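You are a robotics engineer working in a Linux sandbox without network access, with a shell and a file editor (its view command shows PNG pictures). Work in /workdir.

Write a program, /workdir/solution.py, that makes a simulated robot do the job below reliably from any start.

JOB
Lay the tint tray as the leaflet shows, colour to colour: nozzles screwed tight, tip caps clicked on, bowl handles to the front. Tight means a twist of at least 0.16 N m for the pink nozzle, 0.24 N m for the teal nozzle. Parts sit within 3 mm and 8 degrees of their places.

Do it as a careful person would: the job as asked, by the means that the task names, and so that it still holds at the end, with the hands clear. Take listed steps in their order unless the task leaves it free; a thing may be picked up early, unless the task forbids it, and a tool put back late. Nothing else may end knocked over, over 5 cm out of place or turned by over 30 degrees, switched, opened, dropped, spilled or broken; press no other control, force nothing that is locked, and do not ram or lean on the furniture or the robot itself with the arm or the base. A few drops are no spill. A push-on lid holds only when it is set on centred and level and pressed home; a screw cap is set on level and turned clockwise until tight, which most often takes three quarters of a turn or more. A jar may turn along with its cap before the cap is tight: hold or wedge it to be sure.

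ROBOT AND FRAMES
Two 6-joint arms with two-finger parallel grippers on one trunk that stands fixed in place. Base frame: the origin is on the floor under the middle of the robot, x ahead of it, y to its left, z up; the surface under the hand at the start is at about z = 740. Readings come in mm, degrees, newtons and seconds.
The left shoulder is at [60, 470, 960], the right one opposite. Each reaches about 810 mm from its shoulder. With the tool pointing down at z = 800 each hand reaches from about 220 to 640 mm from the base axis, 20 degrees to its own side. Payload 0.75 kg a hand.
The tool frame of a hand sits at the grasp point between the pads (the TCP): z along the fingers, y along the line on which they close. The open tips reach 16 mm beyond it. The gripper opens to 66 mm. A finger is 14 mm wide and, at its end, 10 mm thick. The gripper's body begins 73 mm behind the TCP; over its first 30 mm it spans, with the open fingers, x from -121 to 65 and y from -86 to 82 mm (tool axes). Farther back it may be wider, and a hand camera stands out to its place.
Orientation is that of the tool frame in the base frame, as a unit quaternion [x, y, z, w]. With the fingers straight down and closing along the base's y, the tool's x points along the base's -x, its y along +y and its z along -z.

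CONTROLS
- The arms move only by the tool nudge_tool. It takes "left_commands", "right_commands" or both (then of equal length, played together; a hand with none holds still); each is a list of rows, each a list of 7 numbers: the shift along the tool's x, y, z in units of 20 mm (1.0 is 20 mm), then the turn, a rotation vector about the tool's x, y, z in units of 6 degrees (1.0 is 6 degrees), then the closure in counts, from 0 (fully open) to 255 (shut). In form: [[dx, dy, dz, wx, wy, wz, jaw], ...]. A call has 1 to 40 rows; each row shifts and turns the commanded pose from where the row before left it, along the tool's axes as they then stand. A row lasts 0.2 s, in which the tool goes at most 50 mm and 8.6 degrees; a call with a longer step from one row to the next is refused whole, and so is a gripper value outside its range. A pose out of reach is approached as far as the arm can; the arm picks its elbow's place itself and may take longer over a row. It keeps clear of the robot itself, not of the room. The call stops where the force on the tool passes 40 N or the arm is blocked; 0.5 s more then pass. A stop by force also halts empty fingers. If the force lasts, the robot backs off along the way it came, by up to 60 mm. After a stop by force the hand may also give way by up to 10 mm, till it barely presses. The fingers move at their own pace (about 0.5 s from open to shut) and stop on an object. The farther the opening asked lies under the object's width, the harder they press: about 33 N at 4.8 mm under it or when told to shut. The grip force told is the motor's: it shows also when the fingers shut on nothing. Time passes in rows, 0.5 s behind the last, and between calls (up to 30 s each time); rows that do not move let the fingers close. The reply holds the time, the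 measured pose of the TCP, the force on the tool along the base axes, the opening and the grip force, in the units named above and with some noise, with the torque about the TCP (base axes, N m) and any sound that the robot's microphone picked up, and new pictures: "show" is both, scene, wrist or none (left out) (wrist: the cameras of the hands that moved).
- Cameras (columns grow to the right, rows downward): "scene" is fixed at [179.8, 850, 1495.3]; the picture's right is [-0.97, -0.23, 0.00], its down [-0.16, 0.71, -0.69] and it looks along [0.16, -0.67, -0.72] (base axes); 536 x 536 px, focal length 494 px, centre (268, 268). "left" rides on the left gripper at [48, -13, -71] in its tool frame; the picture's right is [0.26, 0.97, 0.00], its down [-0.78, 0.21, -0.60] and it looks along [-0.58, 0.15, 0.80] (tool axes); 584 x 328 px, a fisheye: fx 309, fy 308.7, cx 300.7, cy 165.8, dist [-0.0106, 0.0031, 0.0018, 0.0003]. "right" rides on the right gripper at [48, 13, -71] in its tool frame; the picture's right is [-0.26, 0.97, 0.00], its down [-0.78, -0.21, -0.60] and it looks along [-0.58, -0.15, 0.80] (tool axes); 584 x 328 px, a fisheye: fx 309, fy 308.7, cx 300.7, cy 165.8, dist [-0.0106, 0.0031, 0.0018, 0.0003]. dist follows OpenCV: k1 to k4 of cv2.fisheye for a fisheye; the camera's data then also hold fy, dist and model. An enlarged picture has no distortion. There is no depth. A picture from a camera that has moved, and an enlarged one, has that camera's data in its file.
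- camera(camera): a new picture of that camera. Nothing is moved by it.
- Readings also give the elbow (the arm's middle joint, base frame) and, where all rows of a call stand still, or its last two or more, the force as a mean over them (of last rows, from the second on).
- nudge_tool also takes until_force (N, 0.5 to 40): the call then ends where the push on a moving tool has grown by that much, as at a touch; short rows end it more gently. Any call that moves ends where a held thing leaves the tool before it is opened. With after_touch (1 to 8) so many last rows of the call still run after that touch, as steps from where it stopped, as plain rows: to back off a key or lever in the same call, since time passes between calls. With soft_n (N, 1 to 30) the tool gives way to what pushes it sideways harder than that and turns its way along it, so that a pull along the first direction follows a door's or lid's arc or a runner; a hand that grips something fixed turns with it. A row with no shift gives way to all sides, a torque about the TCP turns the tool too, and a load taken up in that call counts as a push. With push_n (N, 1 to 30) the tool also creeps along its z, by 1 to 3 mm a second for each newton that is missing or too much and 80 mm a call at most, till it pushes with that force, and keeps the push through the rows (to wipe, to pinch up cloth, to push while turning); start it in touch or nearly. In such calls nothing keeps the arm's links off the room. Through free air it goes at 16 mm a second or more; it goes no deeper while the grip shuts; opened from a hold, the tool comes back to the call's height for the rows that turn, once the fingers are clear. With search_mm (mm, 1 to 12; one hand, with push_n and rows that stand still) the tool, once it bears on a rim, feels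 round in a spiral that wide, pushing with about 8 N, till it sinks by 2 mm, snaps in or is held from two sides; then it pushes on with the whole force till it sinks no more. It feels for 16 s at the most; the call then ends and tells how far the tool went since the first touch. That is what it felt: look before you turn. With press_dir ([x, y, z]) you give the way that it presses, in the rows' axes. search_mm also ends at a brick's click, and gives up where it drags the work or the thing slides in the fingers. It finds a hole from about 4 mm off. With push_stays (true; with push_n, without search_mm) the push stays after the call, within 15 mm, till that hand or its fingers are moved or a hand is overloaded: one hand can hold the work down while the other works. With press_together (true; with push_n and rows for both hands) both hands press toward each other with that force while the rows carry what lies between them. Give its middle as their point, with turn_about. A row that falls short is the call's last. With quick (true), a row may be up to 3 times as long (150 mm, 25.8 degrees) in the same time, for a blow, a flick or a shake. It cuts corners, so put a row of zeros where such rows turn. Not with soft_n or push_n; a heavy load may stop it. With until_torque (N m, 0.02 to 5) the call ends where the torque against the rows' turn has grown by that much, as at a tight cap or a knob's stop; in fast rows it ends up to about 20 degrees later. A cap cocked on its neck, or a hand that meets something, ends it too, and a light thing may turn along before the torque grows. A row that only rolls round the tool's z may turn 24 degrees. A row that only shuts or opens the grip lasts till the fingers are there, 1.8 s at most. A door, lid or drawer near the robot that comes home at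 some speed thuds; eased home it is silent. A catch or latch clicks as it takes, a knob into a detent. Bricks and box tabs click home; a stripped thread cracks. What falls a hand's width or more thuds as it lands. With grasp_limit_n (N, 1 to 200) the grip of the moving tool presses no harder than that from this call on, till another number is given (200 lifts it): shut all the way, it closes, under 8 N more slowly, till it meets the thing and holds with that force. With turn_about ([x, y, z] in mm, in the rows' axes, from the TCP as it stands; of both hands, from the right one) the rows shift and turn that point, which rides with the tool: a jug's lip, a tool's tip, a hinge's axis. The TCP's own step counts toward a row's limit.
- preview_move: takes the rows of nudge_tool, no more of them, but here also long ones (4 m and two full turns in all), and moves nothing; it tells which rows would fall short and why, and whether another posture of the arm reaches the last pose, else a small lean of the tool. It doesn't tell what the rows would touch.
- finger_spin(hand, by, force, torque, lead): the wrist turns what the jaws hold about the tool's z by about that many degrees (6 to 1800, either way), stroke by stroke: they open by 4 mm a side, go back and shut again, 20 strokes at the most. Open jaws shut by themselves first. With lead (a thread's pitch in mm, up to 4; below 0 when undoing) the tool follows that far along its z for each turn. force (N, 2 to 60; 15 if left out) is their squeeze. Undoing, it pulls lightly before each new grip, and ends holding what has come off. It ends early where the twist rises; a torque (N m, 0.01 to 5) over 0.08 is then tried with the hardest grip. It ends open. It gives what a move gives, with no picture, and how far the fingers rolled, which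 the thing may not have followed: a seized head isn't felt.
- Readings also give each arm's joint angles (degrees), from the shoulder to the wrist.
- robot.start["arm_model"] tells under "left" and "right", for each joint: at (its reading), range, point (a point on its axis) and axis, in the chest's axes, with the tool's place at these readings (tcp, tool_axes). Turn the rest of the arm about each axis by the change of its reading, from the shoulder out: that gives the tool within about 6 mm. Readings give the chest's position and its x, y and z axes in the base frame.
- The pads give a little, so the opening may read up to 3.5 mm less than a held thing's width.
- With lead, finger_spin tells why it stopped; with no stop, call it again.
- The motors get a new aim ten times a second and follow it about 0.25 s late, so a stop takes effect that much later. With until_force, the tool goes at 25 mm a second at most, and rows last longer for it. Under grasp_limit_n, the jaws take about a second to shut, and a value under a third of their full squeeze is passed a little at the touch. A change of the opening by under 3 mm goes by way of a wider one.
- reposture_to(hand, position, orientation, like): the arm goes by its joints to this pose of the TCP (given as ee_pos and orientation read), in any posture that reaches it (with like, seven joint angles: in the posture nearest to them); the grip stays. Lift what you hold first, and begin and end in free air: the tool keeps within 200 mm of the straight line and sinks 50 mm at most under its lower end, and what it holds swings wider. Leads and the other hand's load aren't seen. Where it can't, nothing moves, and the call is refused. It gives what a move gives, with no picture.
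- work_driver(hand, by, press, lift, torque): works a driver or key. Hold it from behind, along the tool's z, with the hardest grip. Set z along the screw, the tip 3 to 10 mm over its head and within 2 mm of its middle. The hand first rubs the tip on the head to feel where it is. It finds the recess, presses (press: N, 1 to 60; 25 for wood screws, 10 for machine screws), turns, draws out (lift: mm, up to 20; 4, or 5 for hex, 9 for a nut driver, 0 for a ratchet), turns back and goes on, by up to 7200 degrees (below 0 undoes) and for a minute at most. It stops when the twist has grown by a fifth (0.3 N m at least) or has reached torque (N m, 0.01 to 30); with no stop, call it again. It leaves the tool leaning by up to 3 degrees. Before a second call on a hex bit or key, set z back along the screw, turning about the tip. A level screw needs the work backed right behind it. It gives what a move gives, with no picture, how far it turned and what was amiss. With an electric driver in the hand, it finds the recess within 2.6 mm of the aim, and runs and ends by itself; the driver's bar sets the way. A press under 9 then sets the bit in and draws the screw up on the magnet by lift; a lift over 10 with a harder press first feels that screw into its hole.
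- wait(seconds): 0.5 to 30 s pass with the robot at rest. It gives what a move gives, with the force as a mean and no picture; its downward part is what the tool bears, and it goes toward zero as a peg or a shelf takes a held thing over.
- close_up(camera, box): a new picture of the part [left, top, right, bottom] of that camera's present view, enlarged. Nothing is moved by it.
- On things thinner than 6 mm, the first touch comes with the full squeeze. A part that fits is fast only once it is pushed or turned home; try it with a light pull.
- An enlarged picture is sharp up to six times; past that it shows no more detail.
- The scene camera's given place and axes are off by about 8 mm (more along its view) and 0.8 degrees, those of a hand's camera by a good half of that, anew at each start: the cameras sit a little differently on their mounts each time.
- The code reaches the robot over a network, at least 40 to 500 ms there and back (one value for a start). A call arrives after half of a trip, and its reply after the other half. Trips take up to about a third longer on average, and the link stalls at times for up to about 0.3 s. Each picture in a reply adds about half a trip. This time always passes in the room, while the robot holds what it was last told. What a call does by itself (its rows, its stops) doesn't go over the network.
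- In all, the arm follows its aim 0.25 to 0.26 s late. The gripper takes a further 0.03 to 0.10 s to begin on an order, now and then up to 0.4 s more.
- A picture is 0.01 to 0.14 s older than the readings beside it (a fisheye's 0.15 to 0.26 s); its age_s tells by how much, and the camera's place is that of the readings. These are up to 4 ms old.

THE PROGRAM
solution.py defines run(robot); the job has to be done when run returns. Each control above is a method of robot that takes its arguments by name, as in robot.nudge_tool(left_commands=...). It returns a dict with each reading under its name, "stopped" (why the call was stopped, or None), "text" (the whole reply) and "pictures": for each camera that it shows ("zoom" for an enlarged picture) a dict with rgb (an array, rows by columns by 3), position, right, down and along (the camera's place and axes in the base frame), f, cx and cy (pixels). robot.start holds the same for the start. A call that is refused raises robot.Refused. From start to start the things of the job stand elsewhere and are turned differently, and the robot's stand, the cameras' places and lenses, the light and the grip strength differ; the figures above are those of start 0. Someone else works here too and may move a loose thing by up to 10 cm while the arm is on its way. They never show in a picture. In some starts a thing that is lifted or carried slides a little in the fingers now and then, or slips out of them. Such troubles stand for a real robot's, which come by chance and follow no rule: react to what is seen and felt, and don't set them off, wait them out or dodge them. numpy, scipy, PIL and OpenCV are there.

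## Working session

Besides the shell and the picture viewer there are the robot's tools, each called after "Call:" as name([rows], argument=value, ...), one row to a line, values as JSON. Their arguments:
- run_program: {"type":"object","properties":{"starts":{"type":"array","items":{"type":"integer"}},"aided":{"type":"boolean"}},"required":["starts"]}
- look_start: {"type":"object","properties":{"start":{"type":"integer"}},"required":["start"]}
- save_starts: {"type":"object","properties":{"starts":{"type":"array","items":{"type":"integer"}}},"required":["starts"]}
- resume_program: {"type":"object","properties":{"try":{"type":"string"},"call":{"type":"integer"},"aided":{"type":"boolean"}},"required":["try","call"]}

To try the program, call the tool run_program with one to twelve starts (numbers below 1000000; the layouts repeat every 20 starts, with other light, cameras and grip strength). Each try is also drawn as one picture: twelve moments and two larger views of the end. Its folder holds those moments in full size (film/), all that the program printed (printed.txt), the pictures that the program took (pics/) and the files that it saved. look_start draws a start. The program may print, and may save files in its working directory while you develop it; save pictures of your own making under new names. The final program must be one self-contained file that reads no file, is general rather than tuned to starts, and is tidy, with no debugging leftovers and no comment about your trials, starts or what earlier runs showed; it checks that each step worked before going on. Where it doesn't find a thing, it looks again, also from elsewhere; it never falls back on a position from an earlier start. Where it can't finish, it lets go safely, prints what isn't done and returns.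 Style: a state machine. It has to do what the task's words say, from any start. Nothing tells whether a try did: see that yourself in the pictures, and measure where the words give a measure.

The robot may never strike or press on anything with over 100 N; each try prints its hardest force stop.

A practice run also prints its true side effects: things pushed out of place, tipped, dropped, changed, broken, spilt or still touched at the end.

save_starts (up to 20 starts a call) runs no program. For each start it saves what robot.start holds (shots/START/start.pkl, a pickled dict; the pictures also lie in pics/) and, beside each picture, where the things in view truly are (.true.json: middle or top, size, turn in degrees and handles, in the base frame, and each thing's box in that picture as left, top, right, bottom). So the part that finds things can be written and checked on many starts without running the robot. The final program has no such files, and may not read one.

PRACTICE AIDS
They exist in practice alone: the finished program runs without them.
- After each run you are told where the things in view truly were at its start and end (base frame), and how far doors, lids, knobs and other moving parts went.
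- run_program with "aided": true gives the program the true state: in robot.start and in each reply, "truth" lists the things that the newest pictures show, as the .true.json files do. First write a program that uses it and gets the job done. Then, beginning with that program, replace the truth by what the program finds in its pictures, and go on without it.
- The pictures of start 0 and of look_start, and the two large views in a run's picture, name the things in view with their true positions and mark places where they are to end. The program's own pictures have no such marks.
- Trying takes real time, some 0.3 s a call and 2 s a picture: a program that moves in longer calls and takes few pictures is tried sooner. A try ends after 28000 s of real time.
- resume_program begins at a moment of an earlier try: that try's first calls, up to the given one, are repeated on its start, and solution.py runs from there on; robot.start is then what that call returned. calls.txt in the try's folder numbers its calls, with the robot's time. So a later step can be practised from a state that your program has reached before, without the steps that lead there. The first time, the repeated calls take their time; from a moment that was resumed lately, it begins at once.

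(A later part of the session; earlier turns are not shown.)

```bash
cd /workdir; cat src/h_sight.py src/i_find.py src/k_scout.py
```

```text
# ---------------------------------------------------------------- looking at things

TRAY_CORNERS = np.array([[x, y, z] for x in (-82, 92) for y in (-150, 150) for z in (FLOOR, 40)])


class Sight:
    """Measures where things are: with the hand cameras, and with the scene camera for a second opinion."""

    def __init__(self, robot, room):
        self.robot, self.room = robot, room
        self.scene = View(robot.start["pictures"]["scene"])

    def blockers(self, view, subject):
        """All else that the view shows, as patches."""
        others = [thing for thing in self.room.things() if thing is not subject]
        return sum((patches(view, thing.pose, thing.pieces, view.scale_at(thing.centre())) for thing in others), view.fingers)

    def freedom(self, thing, off):
        """The axes in which a thing may be out of its believed pose by about `off`, and how far in each."""
        if thing.grip is not None:
            shares = [0.5, 0.0, 0.5, 1.5, 2.5, 3.0] if thing.kind is BOWL else [1.0, 0.0, 1.0, 1.5, 2.5, 1.0]
            return thing.pose @ invert(thing.grip) @ shift(4, 0, 10), np.array(shares) * off + [0, 0.5, 0, 0, 0, 0]
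        if thing.seated:
            return thing.pose, [off, off, off / 2, off / 2, off / 2, 0.0 if thing.kind in ROUND else 3.0 + 2.0 * off]
        level = shift(*thing.centre()) @ turn(z=heading(thing.pose[:3, 2]))
        if thing.propped:
            return level, [off, off, off, 8.0, 2.0 * off, 2.0 * off]
        if abs(thing.pose[2, 2]) < 0.7:
            return level, [off, off, 1.2, {TUBE: 8.0, BRUSH: 3.0}.get(thing.kind, 0.0), 1.0 if thing.kind is BRUSH else 1.5, 2.0 * off]
        return level, [off, off, 1.0, 0.5, 0.5, 0.0 if thing.kind in ROUND else off * (0.5 if thing is self.room.tray else 2.0)]

    def fit(self, thing, views, off=2.5, start=None):
        about, spread = self.freedom(thing, off)
        first = float(np.clip(2.0 * off * max(view.scale_at(thing.centre()) for view in views), 8, 36))
        reaches = [3.0] * 3 if start else np.geomspace(first, 3.0, 5).round().tolist() + [3.0]
        return Fit(views, thing.pieces, thing.pose, spread, about, reaches, [self.blockers(view, thing) for view in views], start)

    def refit(self, thing, views, off=2.5, start=None):
        """Fits the thing to the views, and takes that for its pose if the fit is good."""
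        fit = self.fit(thing, views, off, start)
        if fit.good:
            if thing.grip is not None:
                thing.grip = thing.grip @ invert(thing.pose) @ fit.pose
            self.room.move(thing, fit.pose)
        return fit

    def confirm(self, thing, views, off=3.0):
        """Whether the thing may still be about where it is believed to be; it is followed there."""
        return not (self.refit(thing, views, off).denied and self.refit(thing, views, 8.0).denied)

    def follow_grip(self, part, view):
        """Follows a held part where it has slid in the fingers; else hardly moves it along the line of sight."""
        fits = [self.fit(part, [view], off) for off in (2.5, 6.0)]
        fit = fits[fits[1].count > 1.15 * fits[0].count + 3]
        slid = norm(carry(fit.pose, part.middle) - part.centre()) > 3.0 or angle_between(fit.pose[:3, 2], part.pose[:3, 2]) > 5
        return self.refit(part, [view], 4.0 if slid else 0.25, start=fit)

    def viewpoints(self, arm, target, distances, leans, aside=0.0):
        """Free postures from which the arm's camera has the target in sight, clear of its fingers."""
        router = Router(self.room, arm, alone=True)
        ray = unit(arm.mount[:3, :3] @ [aside, -0.15, 1.0])
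        for distance, lean, yaw in itertools.product(distances, leans, range(0, 360, 20)):
            pose = pointing((0, 0, 0), yaw, lean)
            pose[:3, 3] = target - pose[:3, :3] @ (arm.mount[:3, 3] + ray * distance)
            q = posture(arm.side, pose)
            sight_line = np.linspace(carry(pose, arm.mount[:3, 3]), target, 12)[:8]
            easy = q is not None and q[2] > STRETCHED - 10 and strain(q) < 1.5
            if easy and router.passes([q], 25.0, CRUISE) and router.space.off_furniture(sight_line).min() > 25:
                yield q

    def seek_tray(self, view, spread):
        """The tray's fit in a view whose camera may be off by `spread`; None if it isn't seen well."""
        tray = self.room.tray
        rough = find_tray(view, tray.pose[:3, 3], 70)
        if rough is None:
            return None
        fit = Fit([view], tray.pieces, match_roughly(view, rough, tray.pieces, 30), spread, view.pose, (14, 10, 7, 4, 3, 3))
        return fit if fit.support > 0.5 and fit.count > 120 else None

    def sight_tray(self, arm):
        """Looks at the tray and keeps its pose as the hand camera sees it."""
        view = arm.look(carry(self.room.tray.pose, TRAY_CORNERS))
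        fit = self.seek_tray(view, [30, 30, 30, 10, 10, 10])
        if fit:
            doubt = np.linalg.inv(fit.information[:6, :6] + 1e-6 * np.eye(6)) + np.diag([0.3] * 3 + [0.06] * 3) ** 2
            arm.sightings.append((arm.angles, invert(view.pose) @ fit.pose, np.linalg.cholesky(np.linalg.inv(doubt)).T))

    def overlook(self, points, span):
        """An enlarged picture from the scene camera."""
        return View(self.robot.close_up(camera="scene", box=self.scene.box_around(points, span))["pictures"]["zoom"], self.scene.pose)

    def place_scene_camera(self):
        tray = self.room.tray
        view = self.overlook(carry(tray.pose, TRAY_CORNERS), 440.0)
        fit = self.seek_tray(view, [15, 15, 25, 1.5, 1.5, 1.5])
        note('scene', fit and (fit.count, fit.support, step_of(invert(view.pose) @ tray.pose @ invert(fit.pose) @ view.pose)))
        if fit:
            self.scene.pose = tray.pose @ invert(fit.pose) @ view.pose

    def cross_check(self, part, view, socket):
        """Fits a held part to the hand's view and to the scene camera's, which is tied to the tray round this socket."""
        tray, second = self.room.tray, self.overlook(np.r_[part.points(), socket[:3, 3] + ring(50, 0)], 240.0)
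        tie = Fit([second], tray.pieces, tray.pose, [5, 5, 0, 0, 0, 1], socket, (14, 10, 7, 4, 3, 3), [self.blockers(second, tray)])
        note('  tie', tie.count, tie.support, tie.x[:6])
        if not tie.good:
            return False
        second.pose, second.doubt, view.doubt = tray.pose @ invert(tie.pose) @ second.pose, 0.3, 1.5
        fit = Fit([view, second], part.pieces, part.pose, [2.5, 2.5, 2.5, 3, 3, 4], part.pose @ invert(part.grip), (16, 11, 8, 5, 3, 3),
                  [self.blockers(one, part) for one in (view, second)])
        note('  cross', fit.found, fit.expected, 'foot moved', fit.pose[:3, 3] - part.pose[:3, 3], 'hand off', fit.x[6:9], 'doubt', fit.doubt_at([0, 0, 0]), versus(part), versus(part, fit.pose))
        seen = fit.found[1] > max(25, 0.35 * fit.expected[1])
        if seen:
            part.grip, part.pose = part.grip @ invert(part.pose) @ fit.pose, fit.pose
        return seen

    def calibrate(self):
        """Fits the joints' offsets, the cameras' mounts and the tray's pose to all sightings of the tray."""
        arms, guess = self.room.arms, self.room.tray.pose
        spread = np.r_[np.tile([3, 2, 2, 5, 3, 4, 4, 4, 4, 0.3, 0.3, 0.3], len(arms)), 30, 30, 10]

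        def tray_at(x):
            return shift(*guess[:2, 3] + x[-3:-1], TABLE) @ turn(z=heading(guess[:3, 0]) + x[-1])

        def misses(x):
            found = [x / spread]
            for k, arm in enumerate(arms):
                mount = arm.given_mount @ step(x[12 * k + 6:12 * k + 12])
                for angles, seen, weight in arm.sightings:
                    camera = forward(arm.side, angles + x[12 * k:12 * k + 6]) @ mount
                    found.append(weight @ step_of(invert(camera) @ tray_at(x) @ invert(seen)))
            return np.concatenate(found)

        x = least_squares(misses, np.zeros(len(spread)), loss="soft_l1", f_scale=2.0, x_scale=spread).x
        for k, arm in enumerate(arms):
            arm.offset = x[12 * k:12 * k + 6]
            arm.mount = arm.given_mount @ step(x[12 * k + 6:12 * k + 12])
        self.room.tray.pose = tray_at(x)


def spread_out(items, count, key):
    """So many of the items, as unlike each other as may be."""
    keys, chosen = np.array([key(item) for item in items]), [0]
    while len(chosen) < min(count, len(items)):
        chosen.append(int(cdist(keys, keys[chosen]).min(axis=1).argmax()))
    return [items[k] for k in chosen] if items else []


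# ---------------------------------------------------------------- finding things

#              the merit wanted, and whether for propped parts
PLAIN_PASSES = ((0.84, False), (0.74, False), (0.66, False))


def find_tray(view, near, reach):
    """The tray's rough pose within `reach` of a place, from the pattern of its sockets; None if it isn't seen."""
    marks, colours = [], []
    for x, y, outer, _, _, top in SOCKETS.values():
        for colour in (PINK, TEAL):
            rim = ring(outer - 3, top - 5, x, y * colour)[::2 if outer > 20 else 8]
            middle = ring(outer - 22, FLOOR, x, y * colour)[::4] if outer > 30 else rim[:0]
            marks, colours = marks + [rim, middle], colours + [colour] * len(rim) + [-colour] * len(middle)
    tint = np.pad(cv2.GaussianBlur(view.tint, (0, 0), 4.0 * view.scale_at(near))[1:-1, 1:-1], 1)
    places = near + np.array(list(itertools.product(range(-reach, reach, 6), range(-reach, reach, 6), [0.0])))
    found = []
    for yaw in range(-30, 31, 5):
        merit = sample(tint, view.project(places[:, None] + carry(turn(z=yaw), np.concatenate(marks)))) @ colours
        found.append((merit.max(), yaw, merit.argmax()))
    merit, yaw, k = max(found)
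    return shift(*places[k]) @ turn(z=yaw) if merit > 25 else None


def find_corner(views, tray):
    """The table's near right corner: the first long, straight edges before the tray and to its right."""
    corner = []
    if len(views) < 2:
        return None
    for axis, offsets, stretch in ((0, np.arange(-104.0, -260, -1), (-340, -130)), (1, np.arange(-300.0, -520, -1), (-100, 200))):
        points = np.tile(tray[:3, 3], (len(offsets), 60, 1))
        points[..., axis] += offsets[:, None]
        points[..., 1 - axis] += np.linspace(*stretch, 60)
        slopes = []
        for view in views:
            pixels = view.project(points)
            colour = np.log(sample(view.rgb, pixels) + 15.0)
            slope = np.linalg.norm(gaussian_filter1d(colour, 1.5, axis=0, order=1), axis=2) * view.inside(pixels, 12.0)
            sharp = maximum_filter1d(slope - median_filter(slope, (21, 1)), 5, axis=0)
            slopes.append(np.percentile(sharp, 25, axis=1))
        strength = gaussian_filter1d(np.minimum(np.sort(slopes, axis=0)[-2], 0.04), 4.0)
        peaks = (strength[1:-1] > strength[:-2]) & (strength[1:-1] >= strength[2:]) & (strength[1:-1] > 0.5 * strength.max())
        if not peaks.any():
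            return None
        corner.append(tray[axis, 3] + offsets[1 + peaks.argmax()])
    return np.array(corner)


def paint(view, loops):
    """A mask of the picture's size with these convex outlines filled in turn, each with its value."""
    mask = np.zeros(view.tint.shape, np.uint8)
    for pixels, value in loops:
        cv2.fillConvexPoly(mask, cv2.convexHull((np.clip(pixels - 0.5, -2000, 2000) * 8).astype(np.int32)), value, shift=3)
    return mask


def coloured_pixels(view, pose, pieces):
    """The columns and rows in which a thing would show its colour."""
    to_camera = invert(view.pose) @ pose
    clouds = [(carry(to_camera, piece.points), int(piece.colour in (PINK, TEAL))) for piece in pieces]
    clouds.sort(key=lambda cloud: -norm(cloud[0].mean(axis=0)))
    found = cv2.findNonZero(paint(view, [(view.pixels(points), value) for points, value in clouds]))
    return np.zeros((0, 2), int) if found is None else found[:, 0]


class Blobs:
    """The patches of one colour in a view that none of the known things accounts for."""

    def __init__(self, view, colour, known):
        self.view = view
        grow = np.ones((int(2.5 * view.scale_at(view.on_level(view.size / 2, TABLE)[0])) * 2 + 1,) * 2, np.uint8)
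        taken = np.zeros(view.tint.shape, np.uint8)
        for patch in known:
            whole, *rims = [paint(view, [(pixels, 1)]) for _, pixels in patch.loops]
            taken |= whole & ~np.all(rims, axis=0) if rims else whole
        self.free = cv2.dilate(taken, grow) == 0
        _, self.labels, stats, self.middles = cv2.connectedComponentsWithStats(view.mask(colour) * self.free)
        self.areas = stats[:, cv2.CC_STAT_AREA]

    def likeness(self, pixels):
        """How well these pixels coincide with the blobs that they meet, from 0 to 1; None if few are in sight."""
        columns, rows = pixels[self.view.inside(pixels, 1.0)].T
        labels = self.labels[rows, columns][self.free[rows, columns]]
        if len(labels) < max(25, 0.45 * len(pixels)):
            return None
        shared = np.bincount(labels, minlength=len(self.areas))[1:]
        met = shared > 0.15 * np.minimum(self.areas[1:], len(labels))
        return shared[met].sum() / (len(labels) + (self.areas[1:] - shared)[met].sum())

    def guesses(self, part, room, rests):
        """Poses in which the part would explain one of the blobs."""
        view, coloured = self.view, np.concatenate([piece.points for piece in part.pieces if piece.colour == part.colour])
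        middle = (coloured.min(axis=0) + coloured.max(axis=0)) / 2
        for label, rest in itertools.product(np.flatnonzero(self.areas[1:] > 40) + 1, rests):
            pose = shift(z=room.ground(view.on_level(self.middles[label], TABLE + 10)[0])) @ rest
            height = carry(pose, middle)[2]
            place = view.on_level(self.middles[label], height)[0]
            if not room.on_table(place):
                continue
            outline = view.on_level(np.argwhere(self.labels == label)[::5, ::-1], height)[:, :2]
            lengthwise, found = heading(np.linalg.eigh(np.cov(outline.T))[1][:, 1]), []
            for yaw in range(0, 360, 360 if part.kind in ROUND and abs(rest[2, 2]) > 0.99 else 15):
                guess = shift(*place) @ turn(z=lengthwise + yaw) @ shift(*-carry(pose, middle)) @ pose
                pixels = coloured_pixels(view, guess, part.pieces)
                if not 0.45 < len(pixels) / self.areas[label] < 2.6:
                    break
                centre = pixels.mean(axis=0)
                likeness = self.likeness(pixels + np.round(self.middles[label] - centre).astype(int))
                found.append((likeness or 0.0, shift(*place - view.on_level(centre, height)[0]) @ guess))
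            yield from [pose for likeness, pose in sorted(found, key=lambda guess: -guess[0])[:2] if likeness > 0.5]


class Finder:
    """Finds parts wherever they stand or lie, by their colours in several views."""

    def __init__(self, room, sight):
        self.room, self.sight = room, sight

    def votes(self, part, poses, blobs):
        """The likeness in each view that has the part in sight, by view."""
        found = {}
        for k, (pose, some) in enumerate(zip(poses, blobs)):
            local = carry(invert(some.view.pose) @ pose, part.middle)
            if local[2] > 60 and some.view.inside(some.view.pixels(local), 12.0):
                found[k] = some.likeness(coloured_pixels(some.view, pose, part.pieces))
        return {k: vote for k, vote in found.items() if vote is not None}

    def best_pose(self, part, blobs):
        """How surely the part is seen, from 0 to 1, and where."""
        rests = part.kind.rests
        if part.propped:
            middle = carry(rests[-1], part.middle)
            rests = [shift(z=8.0) @ shift(*middle) @ turn(y=pitch) @ shift(*-middle) @ rests[-1] for pitch in (-12, 0, 12)]
        guesses = [(self.votes(part, [pose] * len(blobs), blobs), pose) for some in blobs for pose in some.guesses(part, self.room, rests)]
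        tried, found = [], [(0.0, None)]
        for votes, pose in sorted(guesses, key=lambda guess: -sum(vote ** 2 - 0.1 for vote in guess[0].values())):
            ends = carry(pose, part.skin[[0, -1]] * ([0, 0, 1] if part.kind in ROUND else 1))
            if len(tried) == 5 or not votes or any(np.abs(ends - other).max() < 7 for other in tried):
                continue
            tried.append(ends)
            chosen = sorted(votes, key=votes.get)[-4:]
            part.pose = pose
            fit = self.sight.fit(part, [blobs[k].view for k in chosen], 6.0 if part.propped else 4.0)
            part.pose = None
            poses = [fit.seen_in(chosen.index(k)) if k in chosen else fit.pose for k in range(len(blobs))]
            votes = sorted(self.votes(part, poses, blobs).values(), reverse=True)
            merit = 0.4 * np.mean((votes + [0.3, 0.3])[:2]) + 0.25 * np.mean(votes[:5] or [0.0]) + 0.35 * fit.support
            found.append((merit + 0.07 * (fit.pose[2, 2] > 0.9) - 0.01 * abs(fit.x[2]) * (not part.propped), fit.pose))
            note('    cand', part.name, np.array(votes), 'sup %.2f' % fit.support, carry(fit.pose, part.middle), fit.pose[:3, 2])
        return max(found, key=lambda guess: guess[0])

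    def find_seated(self, part, views):
        """Gives the part its pose if it is seen in its place, turned any way."""
        fits, part.seated, part.propped = [], True, False
        for spin in range(0, part.kind.period, 15):
            for height in (0, 5) if part.kind in (NOZZLE, CAP) else (0,):
                part.pose = self.room.seat_of(part) @ shift(z=height) @ turn(z=spin)
                fits.append(self.sight.fit(part, views, 1.5))
        best = max(fits, key=lambda fit: fit.count)
        note('  seated?', part.name, best.count, best.support)
        part.seated = best.count >= 25 and best.support > 0.7
        part.pose = best.pose if part.seated else None

    def find(self, views, passes=PLAIN_PASSES):
        """Gives a pose to each part that lacks one and is seen in these views: first to those that are seen best."""
        for (wanted, propped), colour in itertools.product(passes, (PINK, TEAL)):
            blobs = None
            for part in reversed(self.room.parts):
                if part.pose is None and part.colour == colour:
                    blobs = blobs or [Blobs(view, colour, self.sight.blockers(view, None)) for view in views]
                    part.propped = propped
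                    merit, pose = self.best_pose(part, blobs)
                    note('  find', part.name, wanted, merit)
                    if merit > wanted:
                        part.pose, part.fast, blobs = pose, False, None

    def find_anyhow(self, views):
        """As find, but also for parts that are in their places or lie propped on an edge."""
        for likely in (True, False):
            for part in self.room.parts:
                if part.pose is None and part.fast == likely and self.room.base_of(part).pose is not None:
                    self.find_seated(part, views)
            self.find(views, PLAIN_PASSES if likely else ((0.72, True),))
# ---------------------------------------------------------------- looking round the table

WORK_AREA = np.array([390.0, 130.0, TABLE])


class Scout:
    """Takes the hand cameras round the table. Each tour is made from other places than the one before."""

    def __init__(self, room, sight, hands):
        self.room, self.sight, self.hands = room, sight, hands
        self.finder = Finder(room, sight)
        self.tours = 0

    def tour(self, arm, postures, count, key=None):
        """Stops the arm in so many of these postures, as unlike each other as may be."""
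        self.tours += 1
        first = 7 * self.tours % max(len(postures), 1)
        stops = spread_out(postures[first:] + postures[:first], count, key or (lambda q: (forward(arm.side, q) @ arm.mount)[:3, 3]))
        for q in sorted(stops, key=lambda q: q[5], reverse=bool(arm.q[5] > 0)):
            try:
                self.hands.go(arm, forward(arm.side, q))
            except NoWay:
                continue
            yield

    def views_of(self, target, radius, count=2):
        """Pictures of the ground round the target, taken by the arm that has it handiest; one with a load can't make way."""
        arms = [arm for arm in self.room.arms if arm.load] or self.room.arms
        for arm in sorted(arms, key=lambda arm: norm(target - SHOULDER[arm.side])):
            leans = range(-30, 80 if arm.load else 40, 20)
            postures = list(self.sight.viewpoints(arm, target, np.array([1.45, 1.7, 2.0, 2.4]) * radius, leans))
            if len(postures) > 3:
                break
        easiest = min(map(strain, postures), default=0.0)
        postures = [q for q in postures if strain(q) < easiest + 0.5]
        views = [arm.look(target + ring(radius, 0), doubt=1.5) for _ in self.tour(arm, postures, count)]
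        return views or [arm.look(target + ring(radius, 0), doubt=1.5)]

    def find_tray(self):
        """Looks for the tray from well above the table."""
        arm = self.room.arms[0]
        postures = [q for q in self.sight.viewpoints(arm, WORK_AREA, (400, 450), (-20, 0)) if forward(arm.side, q)[1, 3] > 150]
        for _ in self.tour(arm, postures, 5):
            pose = find_tray(arm.look(WORK_AREA + ring(300, 0)), WORK_AREA, 220)
            if pose is not None:
                self.room.move(self.room.tray, pose)
                return
        raise Trouble("the tray is not to be seen")

    def calibrate(self, arm):
        """Sights the tray from many postures, which tell the arm's offsets."""
        postures = list(self.sight.viewpoints(arm, carry(self.room.tray.pose, [10, 0, 20]), (270, 330, 390), (-20, 0, 20, 40)))
        for count in (7, 4, 4):
            for _ in self.tour(arm, postures, count, lambda q: q / [20, 20, 20, 30, 25, 70]):
                self.sight.sight_tray(arm)
            if len(arm.sightings) >= 6:
                self.sight.calibrate()
                note('calibrated', arm.side, len(arm.sightings), arm.offset, versus(self.room.tray))
                return
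        raise Trouble("the %s hand does not see the tray well" % arm.side)

    def find_corner(self):
        """Looks for the corner of the table, beside which the shelf stands."""
        arm, target = self.room.arms[0], self.room.tray.pose[:3, 3] + [-60, -300, 0]
        postures = [q for q in self.sight.viewpoints(arm, target, (380, 440, 500), (-20, 0, 20, 35))
                    if (forward(arm.side, q) @ arm.mount)[0, 3] > max(target[0] - 80, 220)]
        corner = find_corner([arm.look(target + ring(240, 0)) for _ in self.tour(arm, postures, 3)], self.room.tray.pose)
        note('corner', len(postures), corner)
        if corner is None:
            raise Trouble("the corner of the table is not to be seen")
        self.room.corner = corner

    def survey(self):
        """Looks all round the tray for the parts whose place is not known."""
        targets = [carry(self.room.tray.pose @ turn(z=angle), [270, 0, 15]) for angle in (-100, -50, 0, 50, 100)]
        views = [view for target in targets for view in self.views_of(target, 210.0)]
        self.finder.find(views, PLAIN_PASSES + ((0.72, True),))

    def look_again(self, place):
        """Looks round this place: follows the things that have moved a little and searches for those that are gone."""
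        room, sight = self.room, self.sight
        views = self.views_of(np.r_[place[:2], TABLE + 15], 180.0, 3)
        if sight.refit(room.tray, views, 3.0).denied:
            self.find_tray()
            sight.refit(room.tray, self.views_of(room.tray.centre(), 180.0, 2), 6.0)
        for part in room.parts:
            if part.pose is not None and part.grip is None:
                fit = sight.refit(part, views, 3.0)
                if fit.denied or fit.expected.sum() >= 16 and fit.support < 0.55 and not part.seated:
                    room.forget(part)
        self.finder.find_anyhow(views)
```

```bash
cd /workdir; cat src/j_skills.py
```

```text
# ---------------------------------------------------------------- handling the parts

HOPS = ((0, 0), (1, 0), (-1, 0), (0, 0), (2, 0), (0, 1), (0, -1), (1, 1), (1, -1), (-1, 1), (-1, -1))
THREAD = 720.0
PITCH = 3.0
TIGHT = {PINK: 0.16, TEAL: 0.24}


class Hands:
    """The skills: each one checks its own work and raises Trouble where it did not work out."""

    def __init__(self, room, sight):
        self.room, self.sight = room, sight
        self.wary = True

    def park(self, arm):
        if np.abs(arm.q - arm.home).max() > 6:
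            arm.travel(arm.home)

    def go(self, arm, pose, watch=None):
        q = posture(arm.side, pose, SLACK)
        if q is None:
            raise NoWay("the %s arm can't reach there" % arm.side)
        for other in self.room.arms:
            if other is not arm:
                self.park(other)
        arm.travel(q, watch)

    def go_down(self, arm, pose):
        """Goes to a pose among the things, after a look at those round it."""
        def watch():
            view = arm.look(np.r_[pose[:2, 3], TABLE + 30] + ring(200, 0))
            if arm.load:
                self.check_grip(arm, view)
            for thing in self.room.things() if self.wary else ():
                loose = thing.grip is None and not thing.seated and thing is not self.room.rest
                if loose and norm(thing.centre() - pose[:3, 3]) < 260 and not self.sight.confirm(thing, [view]):
                    raise Moved("the %s is not where it was" % thing.name, thing)

        self.go(arm, pose, watch)

    def reach_for(self, arm, part, tool, gap):
        """Brings the open fingers round the part, to the pose that `tool` gives for where the part is seen."""
        planned = part.centre()

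        def aim_anew(off):
            if not self.sight.refit(part, [arm.look(part.points())], off).good or norm(part.centre() - planned) > 12:
                raise Moved("the %s is not where it was" % part.name, part)

        arm.opening = gap
        self.go_down(arm, tool() @ shift(z=-BACK_OFF))
        aim_anew(3.0)
        arm.leaving_gap = gap
        arm.steer(tool() @ shift(z=-8), pace=14, across=2.0)
        aim_anew(1.5)
        arm.steer(tool())
        note('miss', arm.settle(tool(), along=1.2), DEV.pop('it', 0))

    def close_on(self, arm, part, grip, force):
        arm.set_fingers(0.0, grasp_limit_n=force)
        note('gap', arm.gap)
        if not max(grip.width - 5, 0.6) < arm.gap < grip.width + 4:
            raise Trouble("the fingers did not close on the %s" % part.name)

    def withdraw(self, arm):
        """Lets go and backs off along the fingers."""
        arm.relax()
        arm.set_fingers(arm.leaving_gap)
        if arm.load:
            arm.load.grip = None
        arm.load = arm.leaving_gap = None
        arm.steer(arm.pose @ shift(z=-BACK_OFF), pace=16, across=2.5)

    def pick(self, part, leg):
        arm, grip = leg.arm, leg.grip

        def tool():
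            return part.pose @ turn(z=leg.angle) @ grip.pose

        self.reach_for(arm, part, tool, grip.opening)
        self.close_on(arm, part, grip, 25.0)
        part.grip = invert(arm.pose) @ part.pose
        part.grip[1, 3] -= (invert(arm.pose) @ tool())[1, 3]
        if not part.seated and not part.propped:
            part.former_poses.append(part.pose)
        arm.load, arm.hold, part.balks = part, arm.gap, 0
        part.seated = part.fast = part.propped = False
        arm.steer(shift(z=leg.start.lift) @ arm.pose, pace=16, across=2.0)
        self.check_grip(arm, arm.look(part.points()))

    def check_grip(self, arm, view):
        if not arm.holds():
            raise Trouble("the %s has slipped out of the fingers" % arm.load.name)
        self.sight.follow_grip(arm.load, view)

    def place(self, part, leg):
        """Carries the held part to the leg's end, sets it down there and lets go."""
        arm, kind, base = leg.arm, part.kind, leg.end.base
        place = leg.end.local @ turn(z=leg.spin)
        sink, aside, snaps = kind.sink if leg.end.socketed else 0.0, np.zeros(3), arm.snaps

        def tool(height):
            return shift(*aside) @ base.pose @ shift(z=height) @ place @ invert(part.grip)

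        def make_sure():
            q = posture(arm.side, tool(0.0), SLACK)
            if q is None or self.room.space(arm, [base] * (base.kind is not None)).clearance(q, arm.gap) < -2.0:
                raise Trouble("the %s sits askew in the fingers" % part.name)

        def look():
            view = arm.look(np.r_[part.points(), part.points(base.pose @ place)], 110.0)
            self.check_grip(arm, view)
            return view

        def hover(height, off, missed):
            view = look()
            if off > 1 or base is self.room.tray:
                self.find_tray(arm, off)
            self.sight.refit(base, [view], 0.5)
            if sink and (kind in (BRUSH, BOWL) or missed and base is self.room.tray):
                self.sight.cross_check(part, view, base.pose @ place)
            make_sure()
            arm.steer(tool(height), part.grip[:3, 3], pace=12)
            note('miss', arm.settle(tool(height), part.grip[:3, 3], across=off / 2), DEV.pop('it', 0))

        def beside():
            """Whether a brush, whose socket is narrow, is seen to have gone down outside it."""
            if kind is not BRUSH or not sink or not self.sight.cross_check(part, look(), base.pose @ place):
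                return False
            return norm(carry(invert(base.pose @ place) @ part.pose, [0, 0, sink])[:2]) > 7.0

        make_sure()
        self.go_down(arm, tool(leg.end.lift))
        hover(sink + 10.0, 2.5, False)
        ray = unit((part.pose[:3, 3] - (arm.pose @ arm.mount)[:3, 3]) * [1, 1, 0])
        for misses, (ahead, left) in enumerate(HOPS):
            aside = (ray * (ahead + 0.4 * (kind is NOZZLE)) + np.cross(UP, ray) * left) * kind.play
            hover(sink + 4.0, 1.0, misses > 0)
            height = self.lower(arm, tool, sink)
            note('HOP', ahead, left, 'height', height)
            if height < max(sink - 5.0, 4.0) and not beside():
                break
            arm.relax()
            arm.slide(shift(z=sink + 7.0 - height) @ arm.pose)
        else:
            raise Trouble("the %s does not go into its place" % part.name)
        if kind is CAP and sink:
            self.click_on(arm, snaps)
        self.withdraw(arm)
        part.pose, part.seated = base.pose @ shift(z=height * (kind is NOZZLE)) @ place, leg.end.socketed
        self.find_tray(arm, 1.5)
        if not self.sight.confirm(part, [arm.look(part.points())], 3.0 if not sink else 2.0 if kind is BRUSH else 1.0):
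            raise Moved("the %s is not seen where it was put" % part.name, part)

    def sweep(self, brush, leg):
        """Swings the held brush so that its tail sweeps the leg's base along."""
        arm, part, swing = leg.arm, leg.end.base, leg.end.swing

        def tool(length, height=0.0):
            return shift(z=height) @ part.pose @ swing.by(length) @ leg.end.local @ turn(z=leg.spin) @ invert(brush.grip)

        def look(off):
            view = arm.look(np.r_[part.points(), brush.points()])
            self.check_grip(arm, view)
            if not self.sight.confirm(part, [view], off):
                raise Moved("the %s is not where it should be" % part.name, part)

        self.go_down(arm, tool(-SWEEP_GAP, 90.0))
        for height in (leg.end.lift, 0.0):
            look(3.0)
            arm.steer(tool(-SWEEP_GAP, height), brush.grip[:3, 3], pace=10)
            note('miss', arm.settle(tool(-SWEEP_GAP, height), brush.grip[:3, 3], across=2.0), DEV.pop('it', 0))
        for length in np.r_[0.0:swing.length + 1:SWEEP_STEP, swing.length - SWEEP_GAP]:
            arm.steer(tool(length), brush.grip[:3, 3], pace=5, across=2.0, give=12.0)
            dev_sweep(arm, part, brush, length)
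        part.pose = part.pose @ swing.by(swing.length)
        arm.steer(tool(-SWEEP_GAP, 90.0), brush.grip[:3, 3], pace=20, across=4.0, give=20.0)
        look(6.0)

    def lift_out(self, arm):
        """Lifts the held part straight up, out of whatever it may be in."""
        arm.relax()
        rise = min(arm.load.kind.sink + 12.0, CRUISE - arm.load.points()[:, 2].min())
        if rise > 0:
            arm.steer(shift(z=rise) @ arm.pose, pace=12, across=2.0)

    def give_up(self, arm):
        """Lets go of whatever the hand has, once that bears on something."""
        if arm.holds():
            arm.steer(shift(z=TABLE - arm.load.points()[:, 2].min()) @ arm.pose, pace=5.0, give=4.0)
        if arm.leaving_gap is not None:
            self.withdraw(arm)

    def find_tray(self, arm, off):
        """Brings the tray's pose up to date, where the hand camera has it in sight."""
        tray = self.room.tray
        if not self.sight.confirm(tray, [arm.look(carry(tray.pose, TRAY_CORNERS))], off):
            raise Moved("the tray is not where it was", tray)

    def click_on(self, arm, snaps):
        for force in (8.0, 14.0, 21.0, 28.0):
            if arm.snaps == snaps:
                arm.press(-UP * force)
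        if arm.snaps == snaps:
            raise Trouble("the %s does not click on" % arm.load.name)
        arm.load.fast = True

    def lower(self, arm, tool, sink):
        """Lets the held part down till it bears on something; returns how high over its place that is."""
        foot = arm.load.grip[:3, 3]
        if sink and arm.steer(tool(sink - 5.0), foot, pace=3.0, across=0.9, give=3.5) < 3.0 and sink > 16:
            arm.steer(tool(3.0), foot, pace=6.0, across=2.5, give=4.5)
        arm.push(-UP * 3.0)
        return -arm.miss(tool(0.0), foot)[2]

    def screw(self, nozzle):
        """Screws the nozzle down stroke by stroke, then tight, with the bottle tilted so that it wedges in its well."""
        plan = plan_screwing(self.room, nozzle)
        if plan is None:
            raise Trouble("no hand can turn the %s" % nozzle.name)
        arm, grip, angles, (wedge_angle, way) = plan
        note('SCREW', arm.side, NOZZLE.grips.index(grip), angles, wedge_angle, way)
        seat = self.room.seat_of(nozzle)[2, 3]

        def path(*stops):
            postures = postures_for(arm.side, np.array([screwing_pose(nozzle, grip, *stop) for stop in stops]))
            if not within_range(postures, SLACK).all():
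                raise Trouble("the %s arm can't turn so far" % arm.side)
            return list(postures)

        def regrip(start, end):
            arm.relax()
            arm.set_fingers(SCREWING_GAP)
            arm.follow(path(*[(angle,) for angle in np.linspace(start, end, int(abs(end - start) / 8) + 2)]))
            arm.settle(screwing_pose(nozzle, grip, end), across=1.0, along=1.5)
            self.close_on(arm, nozzle, grip, 200.0)

        self.reach_for(arm, nozzle, lambda: screwing_pose(nozzle, grip, angles[0]), SCREWING_GAP)
        self.close_on(arm, nozzle, grip, 200.0)
        span = angles[-1] - angles[0]
        count = int(1.05 * THREAD / span) + 1
        for stroke in range(count):
            nozzle.pose[2, 3] = max(seat, nozzle.pose[2, 3] - PITCH * span / 360)
            arm.follow(path(*[(angle,) for angle in np.linspace(angles[0], angles[-1], span // 7 + 1)]), arm.pressure(-UP * 8.0))
            dev_log(arm, nozzle, 'stroke')
            regrip(angles[-1], angles[0] if stroke < count - 1 else wedge_angle)
        firm, level = 0, 0
        for stroke in range(10):
            tilt, side, down = WEDGES[level]
            extra = arm.pressure(carry(turn(z=way), [side, 0.0, -down]))
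            arm.follow(path(*[(wedge_angle, part, way) for part in np.linspace(1, tilt, 8)]), extra)
            dev_log(arm, nozzle, 'wedged')
            before = arm.pose
            stopped = arm.twist(path(*[(wedge_angle + more, tilt, way) for more in range(2, WEDGE_TURN + 1, 2)]), extra, TIGHT[nozzle.colour] + 0.08)
            went = norm(turn_of(arm.pose @ invert(before)))
            dev_log(arm, nozzle, 'twisted', level, stopped, went)
            arm.follow(path(*[(wedge_angle + went, part, way) for part in np.linspace(tilt, 0, 6)]), arm.pressure(-UP * 5.0))
            firm, level = firm + stopped, min(level + (not stopped and stroke > 0), len(WEDGES) - 1)
            if firm == 2:
                break
            regrip(wedge_angle + went, wedge_angle)
        nozzle.fast = firm == 2
        self.withdraw(arm)
        self.find_tray(arm, 2.5)
        self.sight.refit(nozzle, [arm.look(nozzle.points())], 1.0)
        note('screwed', firm, nozzle.pose[2, 3] - self.room.seat_of(nozzle)[2, 3])
        if not nozzle.fast:
            raise Trouble("the %s does not get tight" % nozzle.name)
```

```bash
cd /workdir; cat src/f_plan.py
```

```text
# ---------------------------------------------------------------- planning

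HARD = 7.0


def strain(q):
    """How ill a posture suits fine work: a stretched elbow, a straight wrist, a joint near its end."""
    room = np.minimum(q - JOINT_LOW, JOINT_HIGH - q)
    return (np.maximum(0, 1 - room / [10, 8, 27, 40, 29, 15]) ** 2) @ [1, 1, 1.75, 1, 2, 1] + np.abs(q[..., 3]) / 200


def approach(side, poses, lift, back=BACK_OFF):
    """The postures at these poses, before them along the fingers and above them."""
    return postures_for(side, np.stack([poses, poses @ shift(z=-back), shift(z=lift) @ poses]))


def posture_cost(postures):
    fine = (within_range(postures) & (np.abs(postures - postures[0]).max(axis=-1) < 45)).all(axis=0)
    return np.where(fine, strain(postures).max(axis=0), np.inf)


def crowding_cost(space, postures, gap):
    cost = 0.0
    for q, wanted in zip(postures, (8.0, 15.0, 15.0)):
        clear = space.clearance(q, gap)
        if clear < -1.0:
            return np.inf
        cost += max(0.0, 1 - clear / wanted) ** 2 + 2.0 * (clear < 0)
    return cost


@dataclasses.dataclass(eq=False)
class Station:
    """A pose that a part has or may be given; `local` is that pose on its `base`.

    With a `swing`, the part is not set down there but sweeps its base along.
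    """

    pose: np.ndarray
    base: Thing
    local: np.ndarray
    lift: float
    socketed: bool = False
    cost: float = 0.0
    final: bool = False
    swing: object = None

    def approach(self, side, tools):
        return approach(side, tools, self.lift, 0.0 if self.swing else BACK_OFF)


@dataclasses.dataclass
class Swing:
    """An arc over the table round a `pivot`, given in the frame of the thing that is swept along it."""

    pivot: np.ndarray
    sense: int
    length: float = 0.0

    def by(self, length):
        return shift(*self.pivot) @ turn(z=self.sense * np.degrees(length / norm(self.pivot))) @ shift(*-self.pivot)


@dataclasses.dataclass
class Leg:
    """One carrying of a part: `angle` turns the grip about its axis at the start, `spin` turns the part at the end."""

    start: Station
    end: Station
    arm: object
    grip: Grip
    angle: float
    spin: float
    cost: float


class Planner:
    """Plans a part's way to its place, by way of stopovers where one hold won't do.

    A hold is an arm, a grip and an angle; its twins take the part alike, since it is symmetric.
    `costs` holds the cost of each twin of each hold at each station: at first that of the posture
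    alone, and the crowding as well once a cheapest way has led over it. A part that is not yet `due`
    keeps out of its own place.
    """

    def __init__(self, room, part, due=True):
        self.room, self.part, self.due, kind = room, part, due, part.kind
        self.twins = np.arange(0, 360, kind.period)
        holder = next((arm for arm in room.arms if arm.load is part), None)
        grips = kind.grips + ([Grip(invert(part.grip), holder.gap, (0,), 0.0)] if holder else [])
        self.holds = [(arm, grip, angle) for arm in room.arms for grip in grips for angle in grip.angles if angle < kind.period]
        self.sides = np.array([arm.side for arm, _, _ in self.holds])
        self.tools = np.array([[turn(z=angle + twin) @ grip.pose for twin in self.twins] for _, grip, angle in self.holds])
        self.fees = np.array([1.5 + grip.cost + part.penalties[arm, grip] for arm, grip, _ in self.holds])
        self.near = cKDTree(np.concatenate([thing.points() for thing in room.things() if thing is not part]))
        self.spaces = {(arm, socketed): room.space(arm, [part] + [room.base_of(part)] * (kind in (NOZZLE, CAP) and socketed), True)
                       for arm in room.arms for socketed in (False, True)}
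        self.stations, self.costs, self.checked = [], np.zeros((0,) + self.tools.shape[:2]), set()
        self.add([self.station(part.pose, part.seated), self.station(room.seat_of(part) @ turn(z=kind.spin), True, final=True)])
        if not due:
            self.costs[1] = np.inf
        if holder:
            held = next(k for k, hold in enumerate(self.holds) if hold[:2] == (holder, grips[-1]))
            self.costs[0] = np.inf
            self.costs[0, held, 0] = 0.0
            self.costs[1, held] += 2.5 * part.balks
            self.checked.add((0, held, 0))
        for index, hold, twin in np.argwhere(np.isfinite(self.costs)):
            self.check(index, hold, twin)

    def station(self, pose, socketed=False, **more):
        base = self.room.base_of(self.part) if socketed else self.room.tray
        return Station(pose, base, invert(base.pose) @ pose, 22.0 + (self.part.kind.sink if socketed else 10.0), socketed, **more)

    def posture_costs(self, station):
        costs, tools = np.full(self.tools.shape[:2], np.inf), station.pose @ self.tools
        for side in SHOULDER:
            fit = (self.sides == side)[:, None] & (tools[..., 2, 2] < 0.1) & (np.abs(tools[..., 2, 1]) < 0.76)
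            costs[fit] = posture_cost(station.approach(side, tools[fit])) + (2.0 * tools[fit][:, 2, 1]) ** 2
        return costs

    def crowding(self, station, hold, twin):
        arm, grip, _ = self.holds[hold]
        postures = station.approach(arm.side, station.pose @ self.tools[hold, twin])
        return crowding_cost(self.spaces[arm, station.socketed], postures, grip.opening)

    def full_costs(self, station, least):
        """The costs at a station, crowding and all, but none under `least`."""
        costs = self.posture_costs(station)
        for hold, twin in np.argwhere(np.isfinite(costs + least)):
            costs[hold, twin] += self.crowding(station, hold, twin)
        return np.maximum(costs, least)

    def ease_at(self, pose):
        """The cost of the best hold if the part stood at this pose, up to that of a hard one."""
        station, best = self.station(pose), HARD
        costs = self.posture_costs(station) + self.fees[:, None]
        for hold, twin in sorted(np.argwhere(costs < best).tolist(), key=lambda entry: costs[tuple(entry)]):
            if costs[hold, twin] < best:
                best = min(best, costs[hold, twin] + self.crowding(station, hold, twin))
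        return best

    def add(self, stations, tables=None):
        if tables is not None:
            self.checked |= {(len(self.stations) + index, hold, twin) for index, hold, twin in np.argwhere(np.isfinite(tables))}
        tables = [self.posture_costs(station) for station in stations] if tables is None else tables
        self.stations, self.costs = self.stations + stations, np.r_[self.costs, np.reshape(tables, (-1,) + self.costs.shape[1:])]

    def check(self, index, hold, twin):
        """Adds the crowding to one cost; tells whether that had not been done before."""
        if (index, hold, twin) in self.checked:
            return False
        self.costs[index, hold, twin] += self.crowding(self.stations[index], hold, twin)
        self.checked.add((index, hold, twin))
        return True

    def way(self, ends, start=0):
        """The legs of the cheapest way to one of the stations, whose own costs are `ends`; and least costs from all."""
        arrival = np.array([station.cost for station in self.stations])
        prices = self.costs.min(axis=2)
        live = np.flatnonzero(np.isfinite(prices).sum(axis=0) > 1)
        prices = prices[:, live]
        while len(live):
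            to_go = ends
            for _ in range(4):
                onward = prices + (to_go + arrival)[:, None]
                through = prices + self.fees[live] + onward.min(axis=0)
                to_go = np.minimum(ends, through.min(axis=1))
            way, index, news = [], start, False
            while to_go[index] < ends[index]:
                column = through[index].argmin()
                hold, end = live[column], onward[:, column].argmin()
                first, last = self.costs[[index, end], hold].argmin(axis=1)
                arm, grip, angle = self.holds[hold]
                way.append(Leg(self.stations[index], self.stations[end], arm, grip, angle + self.twins[first],
                               self.twins[last] - self.twins[first], to_go[index]))
                news |= self.check(index, hold, first) | self.check(end, hold, last)
                prices[[index, end], column], index = self.costs[[index, end], hold].min(axis=1), end
            if not news:
                return way, to_go
        return [], ends

    def clear(self, pose):
        """How far the part would be from the other things."""
        return min(self.near.query(carry(pose, self.part.skin[::7]), distance_upper_bound=40.0)[0].min(), 40.0)

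    def sockets(self):
        """Stopovers in an empty socket, turned any way."""
        kind, colours = self.part.kind, (PINK, TEAL) if self.due else (-self.part.colour,)
        seats = [self.room.seat_of(self.room.part(kind, colour)) for colour in colours if kind.perch is not None]
        return [self.station(seat @ turn(z=spin), True, cost=0.3) for seat in seats for spin in range(0, 180, 15)
                if self.clear(seat @ shift(z=kind.sink + 15)) > 8]

    def perches(self):
        """Stopovers across a bowl's ring, or where the part has been before."""
        (x, y, _, _, _, top), perch = SOCKETS["bowl"], self.part.kind.perch
        poses = [self.room.tray.pose @ shift(x, y * colour, top) @ turn(z=yaw) @ perch
                 for colour in (PINK, TEAL) for yaw in range(0, 360, 15) if perch is not None]
        return [self.station(pose) for pose in poses + self.part.former_poses if self.clear(shift(z=12) @ pose) > 8]

    def spots(self, count=400, on_side=False):
        """Stopovers on level ground: those that are roomiest and handiest for the arms that matter."""
        part, kind, found = self.part, self.part.kind, []
        rest = kind.rests[1 if on_side or kind is BRUSH else 0]
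        shoulders = [SHOULDER[self.holds[table.min(axis=1).argmin()][0].side] for table in self.costs[:2]]
        for x, y in itertools.product(range(-110, 230, 20), range(-360, 280, 20)):
            ground = self.room.tray.pose @ shift(x, y, FLOOR * (abs(x) < 100 and abs(y) < 165))
            for yaw in (0,) if kind in ROUND and not on_side else range((x + y) % 60 // 2, 360, 30):
                pose = ground @ turn(z=yaw) @ rest
                clear = self.clear(pose)
                if clear > 8 and (carry(pose, part.skin[::11])[:, :2] > self.room.corner + 20).all():
                    far = np.linalg.norm(carry(pose, part.middle)[:2] - np.array(shoulders)[:, :2], axis=1)
                    found.append((max(np.abs(far - 430).max(), 60) - 2 * clear, self.station(pose, cost=0.6 - clear / 80)))
        return [station for _, station in sorted(found, key=lambda spot: spot[0])[:count]]

    def ends(self):
        return np.array([0.0 if station.final else np.inf for station in self.stations])

    def way_to_place(self):
        """The legs to the part's place; none if there is no way."""
        way, round_part = self.way(self.ends())[0], self.part.kind in ROUND
        stages = [(lambda: self.sockets() + self.perches(), 4.5), (self.spots, 5.5 if round_part else 8.0)]
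        if round_part and self.part.pose[2, 2] < 0.9:
            stages.append((functools.partial(self.spots, on_side=True), 8.0))
        for more, worth in stages:
            if cost_of(way) > worth and np.isfinite(self.costs[:2]).any(axis=(1, 2)).all():
                self.add(more())
                way = self.way(self.ends())[0]
        return way

    def way_down(self):
        """The leg to any stopover."""
        self.add(self.sockets() + self.perches() + self.spots(100))
        return self.way(np.r_[np.inf, np.zeros(len(self.stations) - 1)])[0]


@contextlib.contextmanager
def as_if_laid(room, parts):
    """Lets the room be, for a while, as it will be with these parts in their places."""
    before = [(part.pose, part.seated) for part in parts]
    for part in parts:
        if not part.done:
            part.pose, part.seated = room.seat_of(part) @ turn(z=part.kind.spin), True
    try:
        yield
    finally:
        for part, (pose, seated) in zip(parts, before):
            part.pose, part.seated = pose, seated


def cost_of(way):
    return way[0].cost if way else 40.0


def best_first(room, parts):
    """Of the two parts of one step, that which had better go first."""
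    def cost(order):
        with as_if_laid(room, order[:1]):
            second = cost_of(Planner(room, order[1]).way_to_place())
        return 1.2 * cost_of(Planner(room, order[0]).way_to_place()) + second

    return min(itertools.permutations(parts), key=cost)[0] if len(parts) > 1 else parts[0]


def plan_ahead(room, part):
    """A way to put by a part that is in the way, or that those going in before it would hem in; none if there is no need."""
    now = Planner(room, part, due=False)
    with as_if_laid(room, [other for other in room.parts if LEAFLET.index(other.kind) < LEAFLET.index(part.kind)]):
        staying = cost_of([] if part.seated or part.grip is not None else Planner(room, part).way_to_place())
        if staying < 7.5:
            return []
        later = Planner(room, part)
        stations = [station for station in later.perches() + later.spots(150) if now.clear(shift(z=12) @ station.pose) > 8]
        later.add(stations + later.sockets())
    sockets, index = now.sockets(), 0
    now.add(stations + sockets)
    while True:
        least = later.way(later.ends(), index)[1][2:2 + len(stations)]
        way = now.way(np.r_[staying - 1.0, np.inf, least, np.full(len(sockets), np.inf)])[0]
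        if not way or way[-1].end is now.stations[index]:
            return way
        index = now.stations.index(way[-1].end)


SWEEP_GAP = 10.0
SWEEP_STEP = 15.0


def sweeps(room, part, brush, planner, ease):
    """The stations from which a brush's tail can swing a standing part to where it is easier to take, and their costs."""
    others = cKDTree(np.concatenate([thing.points() for thing in room.things() if thing not in (part, brush)]))
    for yaw, sense, pitch, radius in itertools.product(range(0, 360, 10), (1, -1), (5, 14, 23, 32), (220.0, 320.0, 800.0)):
        touch = shift(0, sense * (part.skin[:, 0].max() + 3.0), 4.5 + 22.0 * np.sin(np.radians(pitch)))
        local, pivot = turn(z=yaw) @ touch @ lying(0.0, -pitch, at=22.0), carry(turn(z=yaw), [radius, 0.0, 0.0])
        costs, eases, best = 0.0, [HARD], HARD
        for length in np.r_[-SWEEP_GAP, SWEEP_STEP:180.0:SWEEP_STEP]:
            swing = Swing(pivot, sense, length)
            moved = part.pose @ swing.by(length)
            costs = planner.full_costs(Station(moved @ local, part, local, 30.0, swing=swing), costs)
            swept = np.r_[brush.points(moved @ local)[::3], part.points(moved)[::7]]
            blocked = others.query(swept, distance_upper_bound=8.0)[0].min() < 7.0 or not room.on_table(moved[:3, 3] - 50)
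            if best < 3.0 or blocked or np.isinf(costs).all():
                break
            eases.append(ease(*(moved[:2, 3] / 10).round() * 10))
            if max(eases[-2:]) < best - 0.3:
                best = max(eases[-2:])
                yield Station(part.pose @ swing.by(-SWEEP_GAP) @ local, part, local, 30.0, cost=best + length / 100, swing=swing), costs


def plan_sweep(room, part):
    """The brush with which to sweep a standing part within reach, and its legs to where that begins."""
    taker, plans = Planner(room, part), [(None, [])]
    ease = functools.lru_cache(None)(lambda x, y: taker.ease_at(shift(x, y, part.pose[2, 3])))
    for brush in [one for one in room.parts if one.kind is BRUSH and one.pose is not None and not one.done]:
        planner = Planner(room, brush, due=False)
        for station, costs in sweeps(room, part, brush, planner, ease):
            planner.add([station], [costs])
        planner.add(planner.sockets() + planner.perches() + planner.spots(100))
        plans.append((brush, planner.way(np.array([0.0 if station.swing else np.inf for station in planner.stations]))[0]))
        note('SWEEPS', brush.name, sum(bool(station.swing) for station in planner.stations), cost_of(plans[-1][1]))
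    return min(plans, key=lambda plan: cost_of(plan[1]))


SCREWING_GAP = 46.0
#          tilt, force to the side, force downward
WEDGES = ((10.0, 5.0, 12.0), (11.5, 6.0, 15.0), (13.0, 7.0, 17.0), (14.5, 8.0, 19.0))
WEDGE_TURN = 40


def screwing_pose(nozzle, grip, angle, tilt=0.0, way=0.0):
    """The tool's pose on the nozzle, turned clockwise by `angle`, the bottle tilted in its well toward `way`."""
    well = shift(*nozzle.pose[:3, 3]) @ shift(z=11 - NOZZLE_SEAT) @ turn(z=way)
    return well @ turn(y=tilt) @ turn(z=-way - angle) @ shift(z=NOZZLE_SEAT - 11) @ grip.pose


def plan_screwing(room, nozzle):
    """The arm, its grip, the angles of its longest easy stroke, and the angle and way at which it can wedge the bottle."""
    strokes = []
    for arm in room.arms:
        space = room.space(arm, without=[nozzle, room.base_of(nozzle)], alone=True)
        for grip in NOZZLE.grips:
            postures = [posture(arm.side, screwing_pose(nozzle, grip, angle)) for angle in range(0, 360, 10)]
            postures = [q if q is not None and space.clearance(q, SCREWING_GAP) > 3 else None for q in postures] * 2
            for first in range(36):
                worst = 0.0
                for count, q in enumerate(postures[first:first + 27]):
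                    if q is None or count and np.abs(q - postures[first + count - 1]).max() > 22:
                        break
                    worst = max(worst, strain(q))
                    if count >= 3:
                        strokes.append((12 / count + 2 * worst + grip.cost, arm, grip, space, range(10 * first, 10 * (first + count) + 1, 10)))
    for _, arm, grip, space, angles in sorted(strokes, key=lambda stroke: stroke[0])[:150]:
        wedges = []
        for angle in angles[:max(1, len(angles) - WEDGE_TURN // 10)]:
            closing = heading(screwing_pose(nozzle, grip, angle + 15)[:3, 1])
            for way in (closing, closing + 180):
                postures = [posture(arm.side, screwing_pose(nozzle, grip, angle + more, tilt, way))
                            for more in (0, WEDGE_TURN) for tilt, _, _ in WEDGES[::3]]
                if all(q is not None and space.clearance(q, grip.width) > 3 for q in postures):
                    wedges.append((max(map(strain, postures)) + 0.3 * np.cos(np.radians(way)), angle, way))
        postures = approach(arm.side, screwing_pose(nozzle, grip, angles[0]), 10.0)
        if wedges and np.isfinite(posture_cost(postures)) and np.isfinite(crowding_cost(space, postures, SCREWING_GAP)):
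            return arm, grip, angles, min(wedges)[1:]
    return None
```

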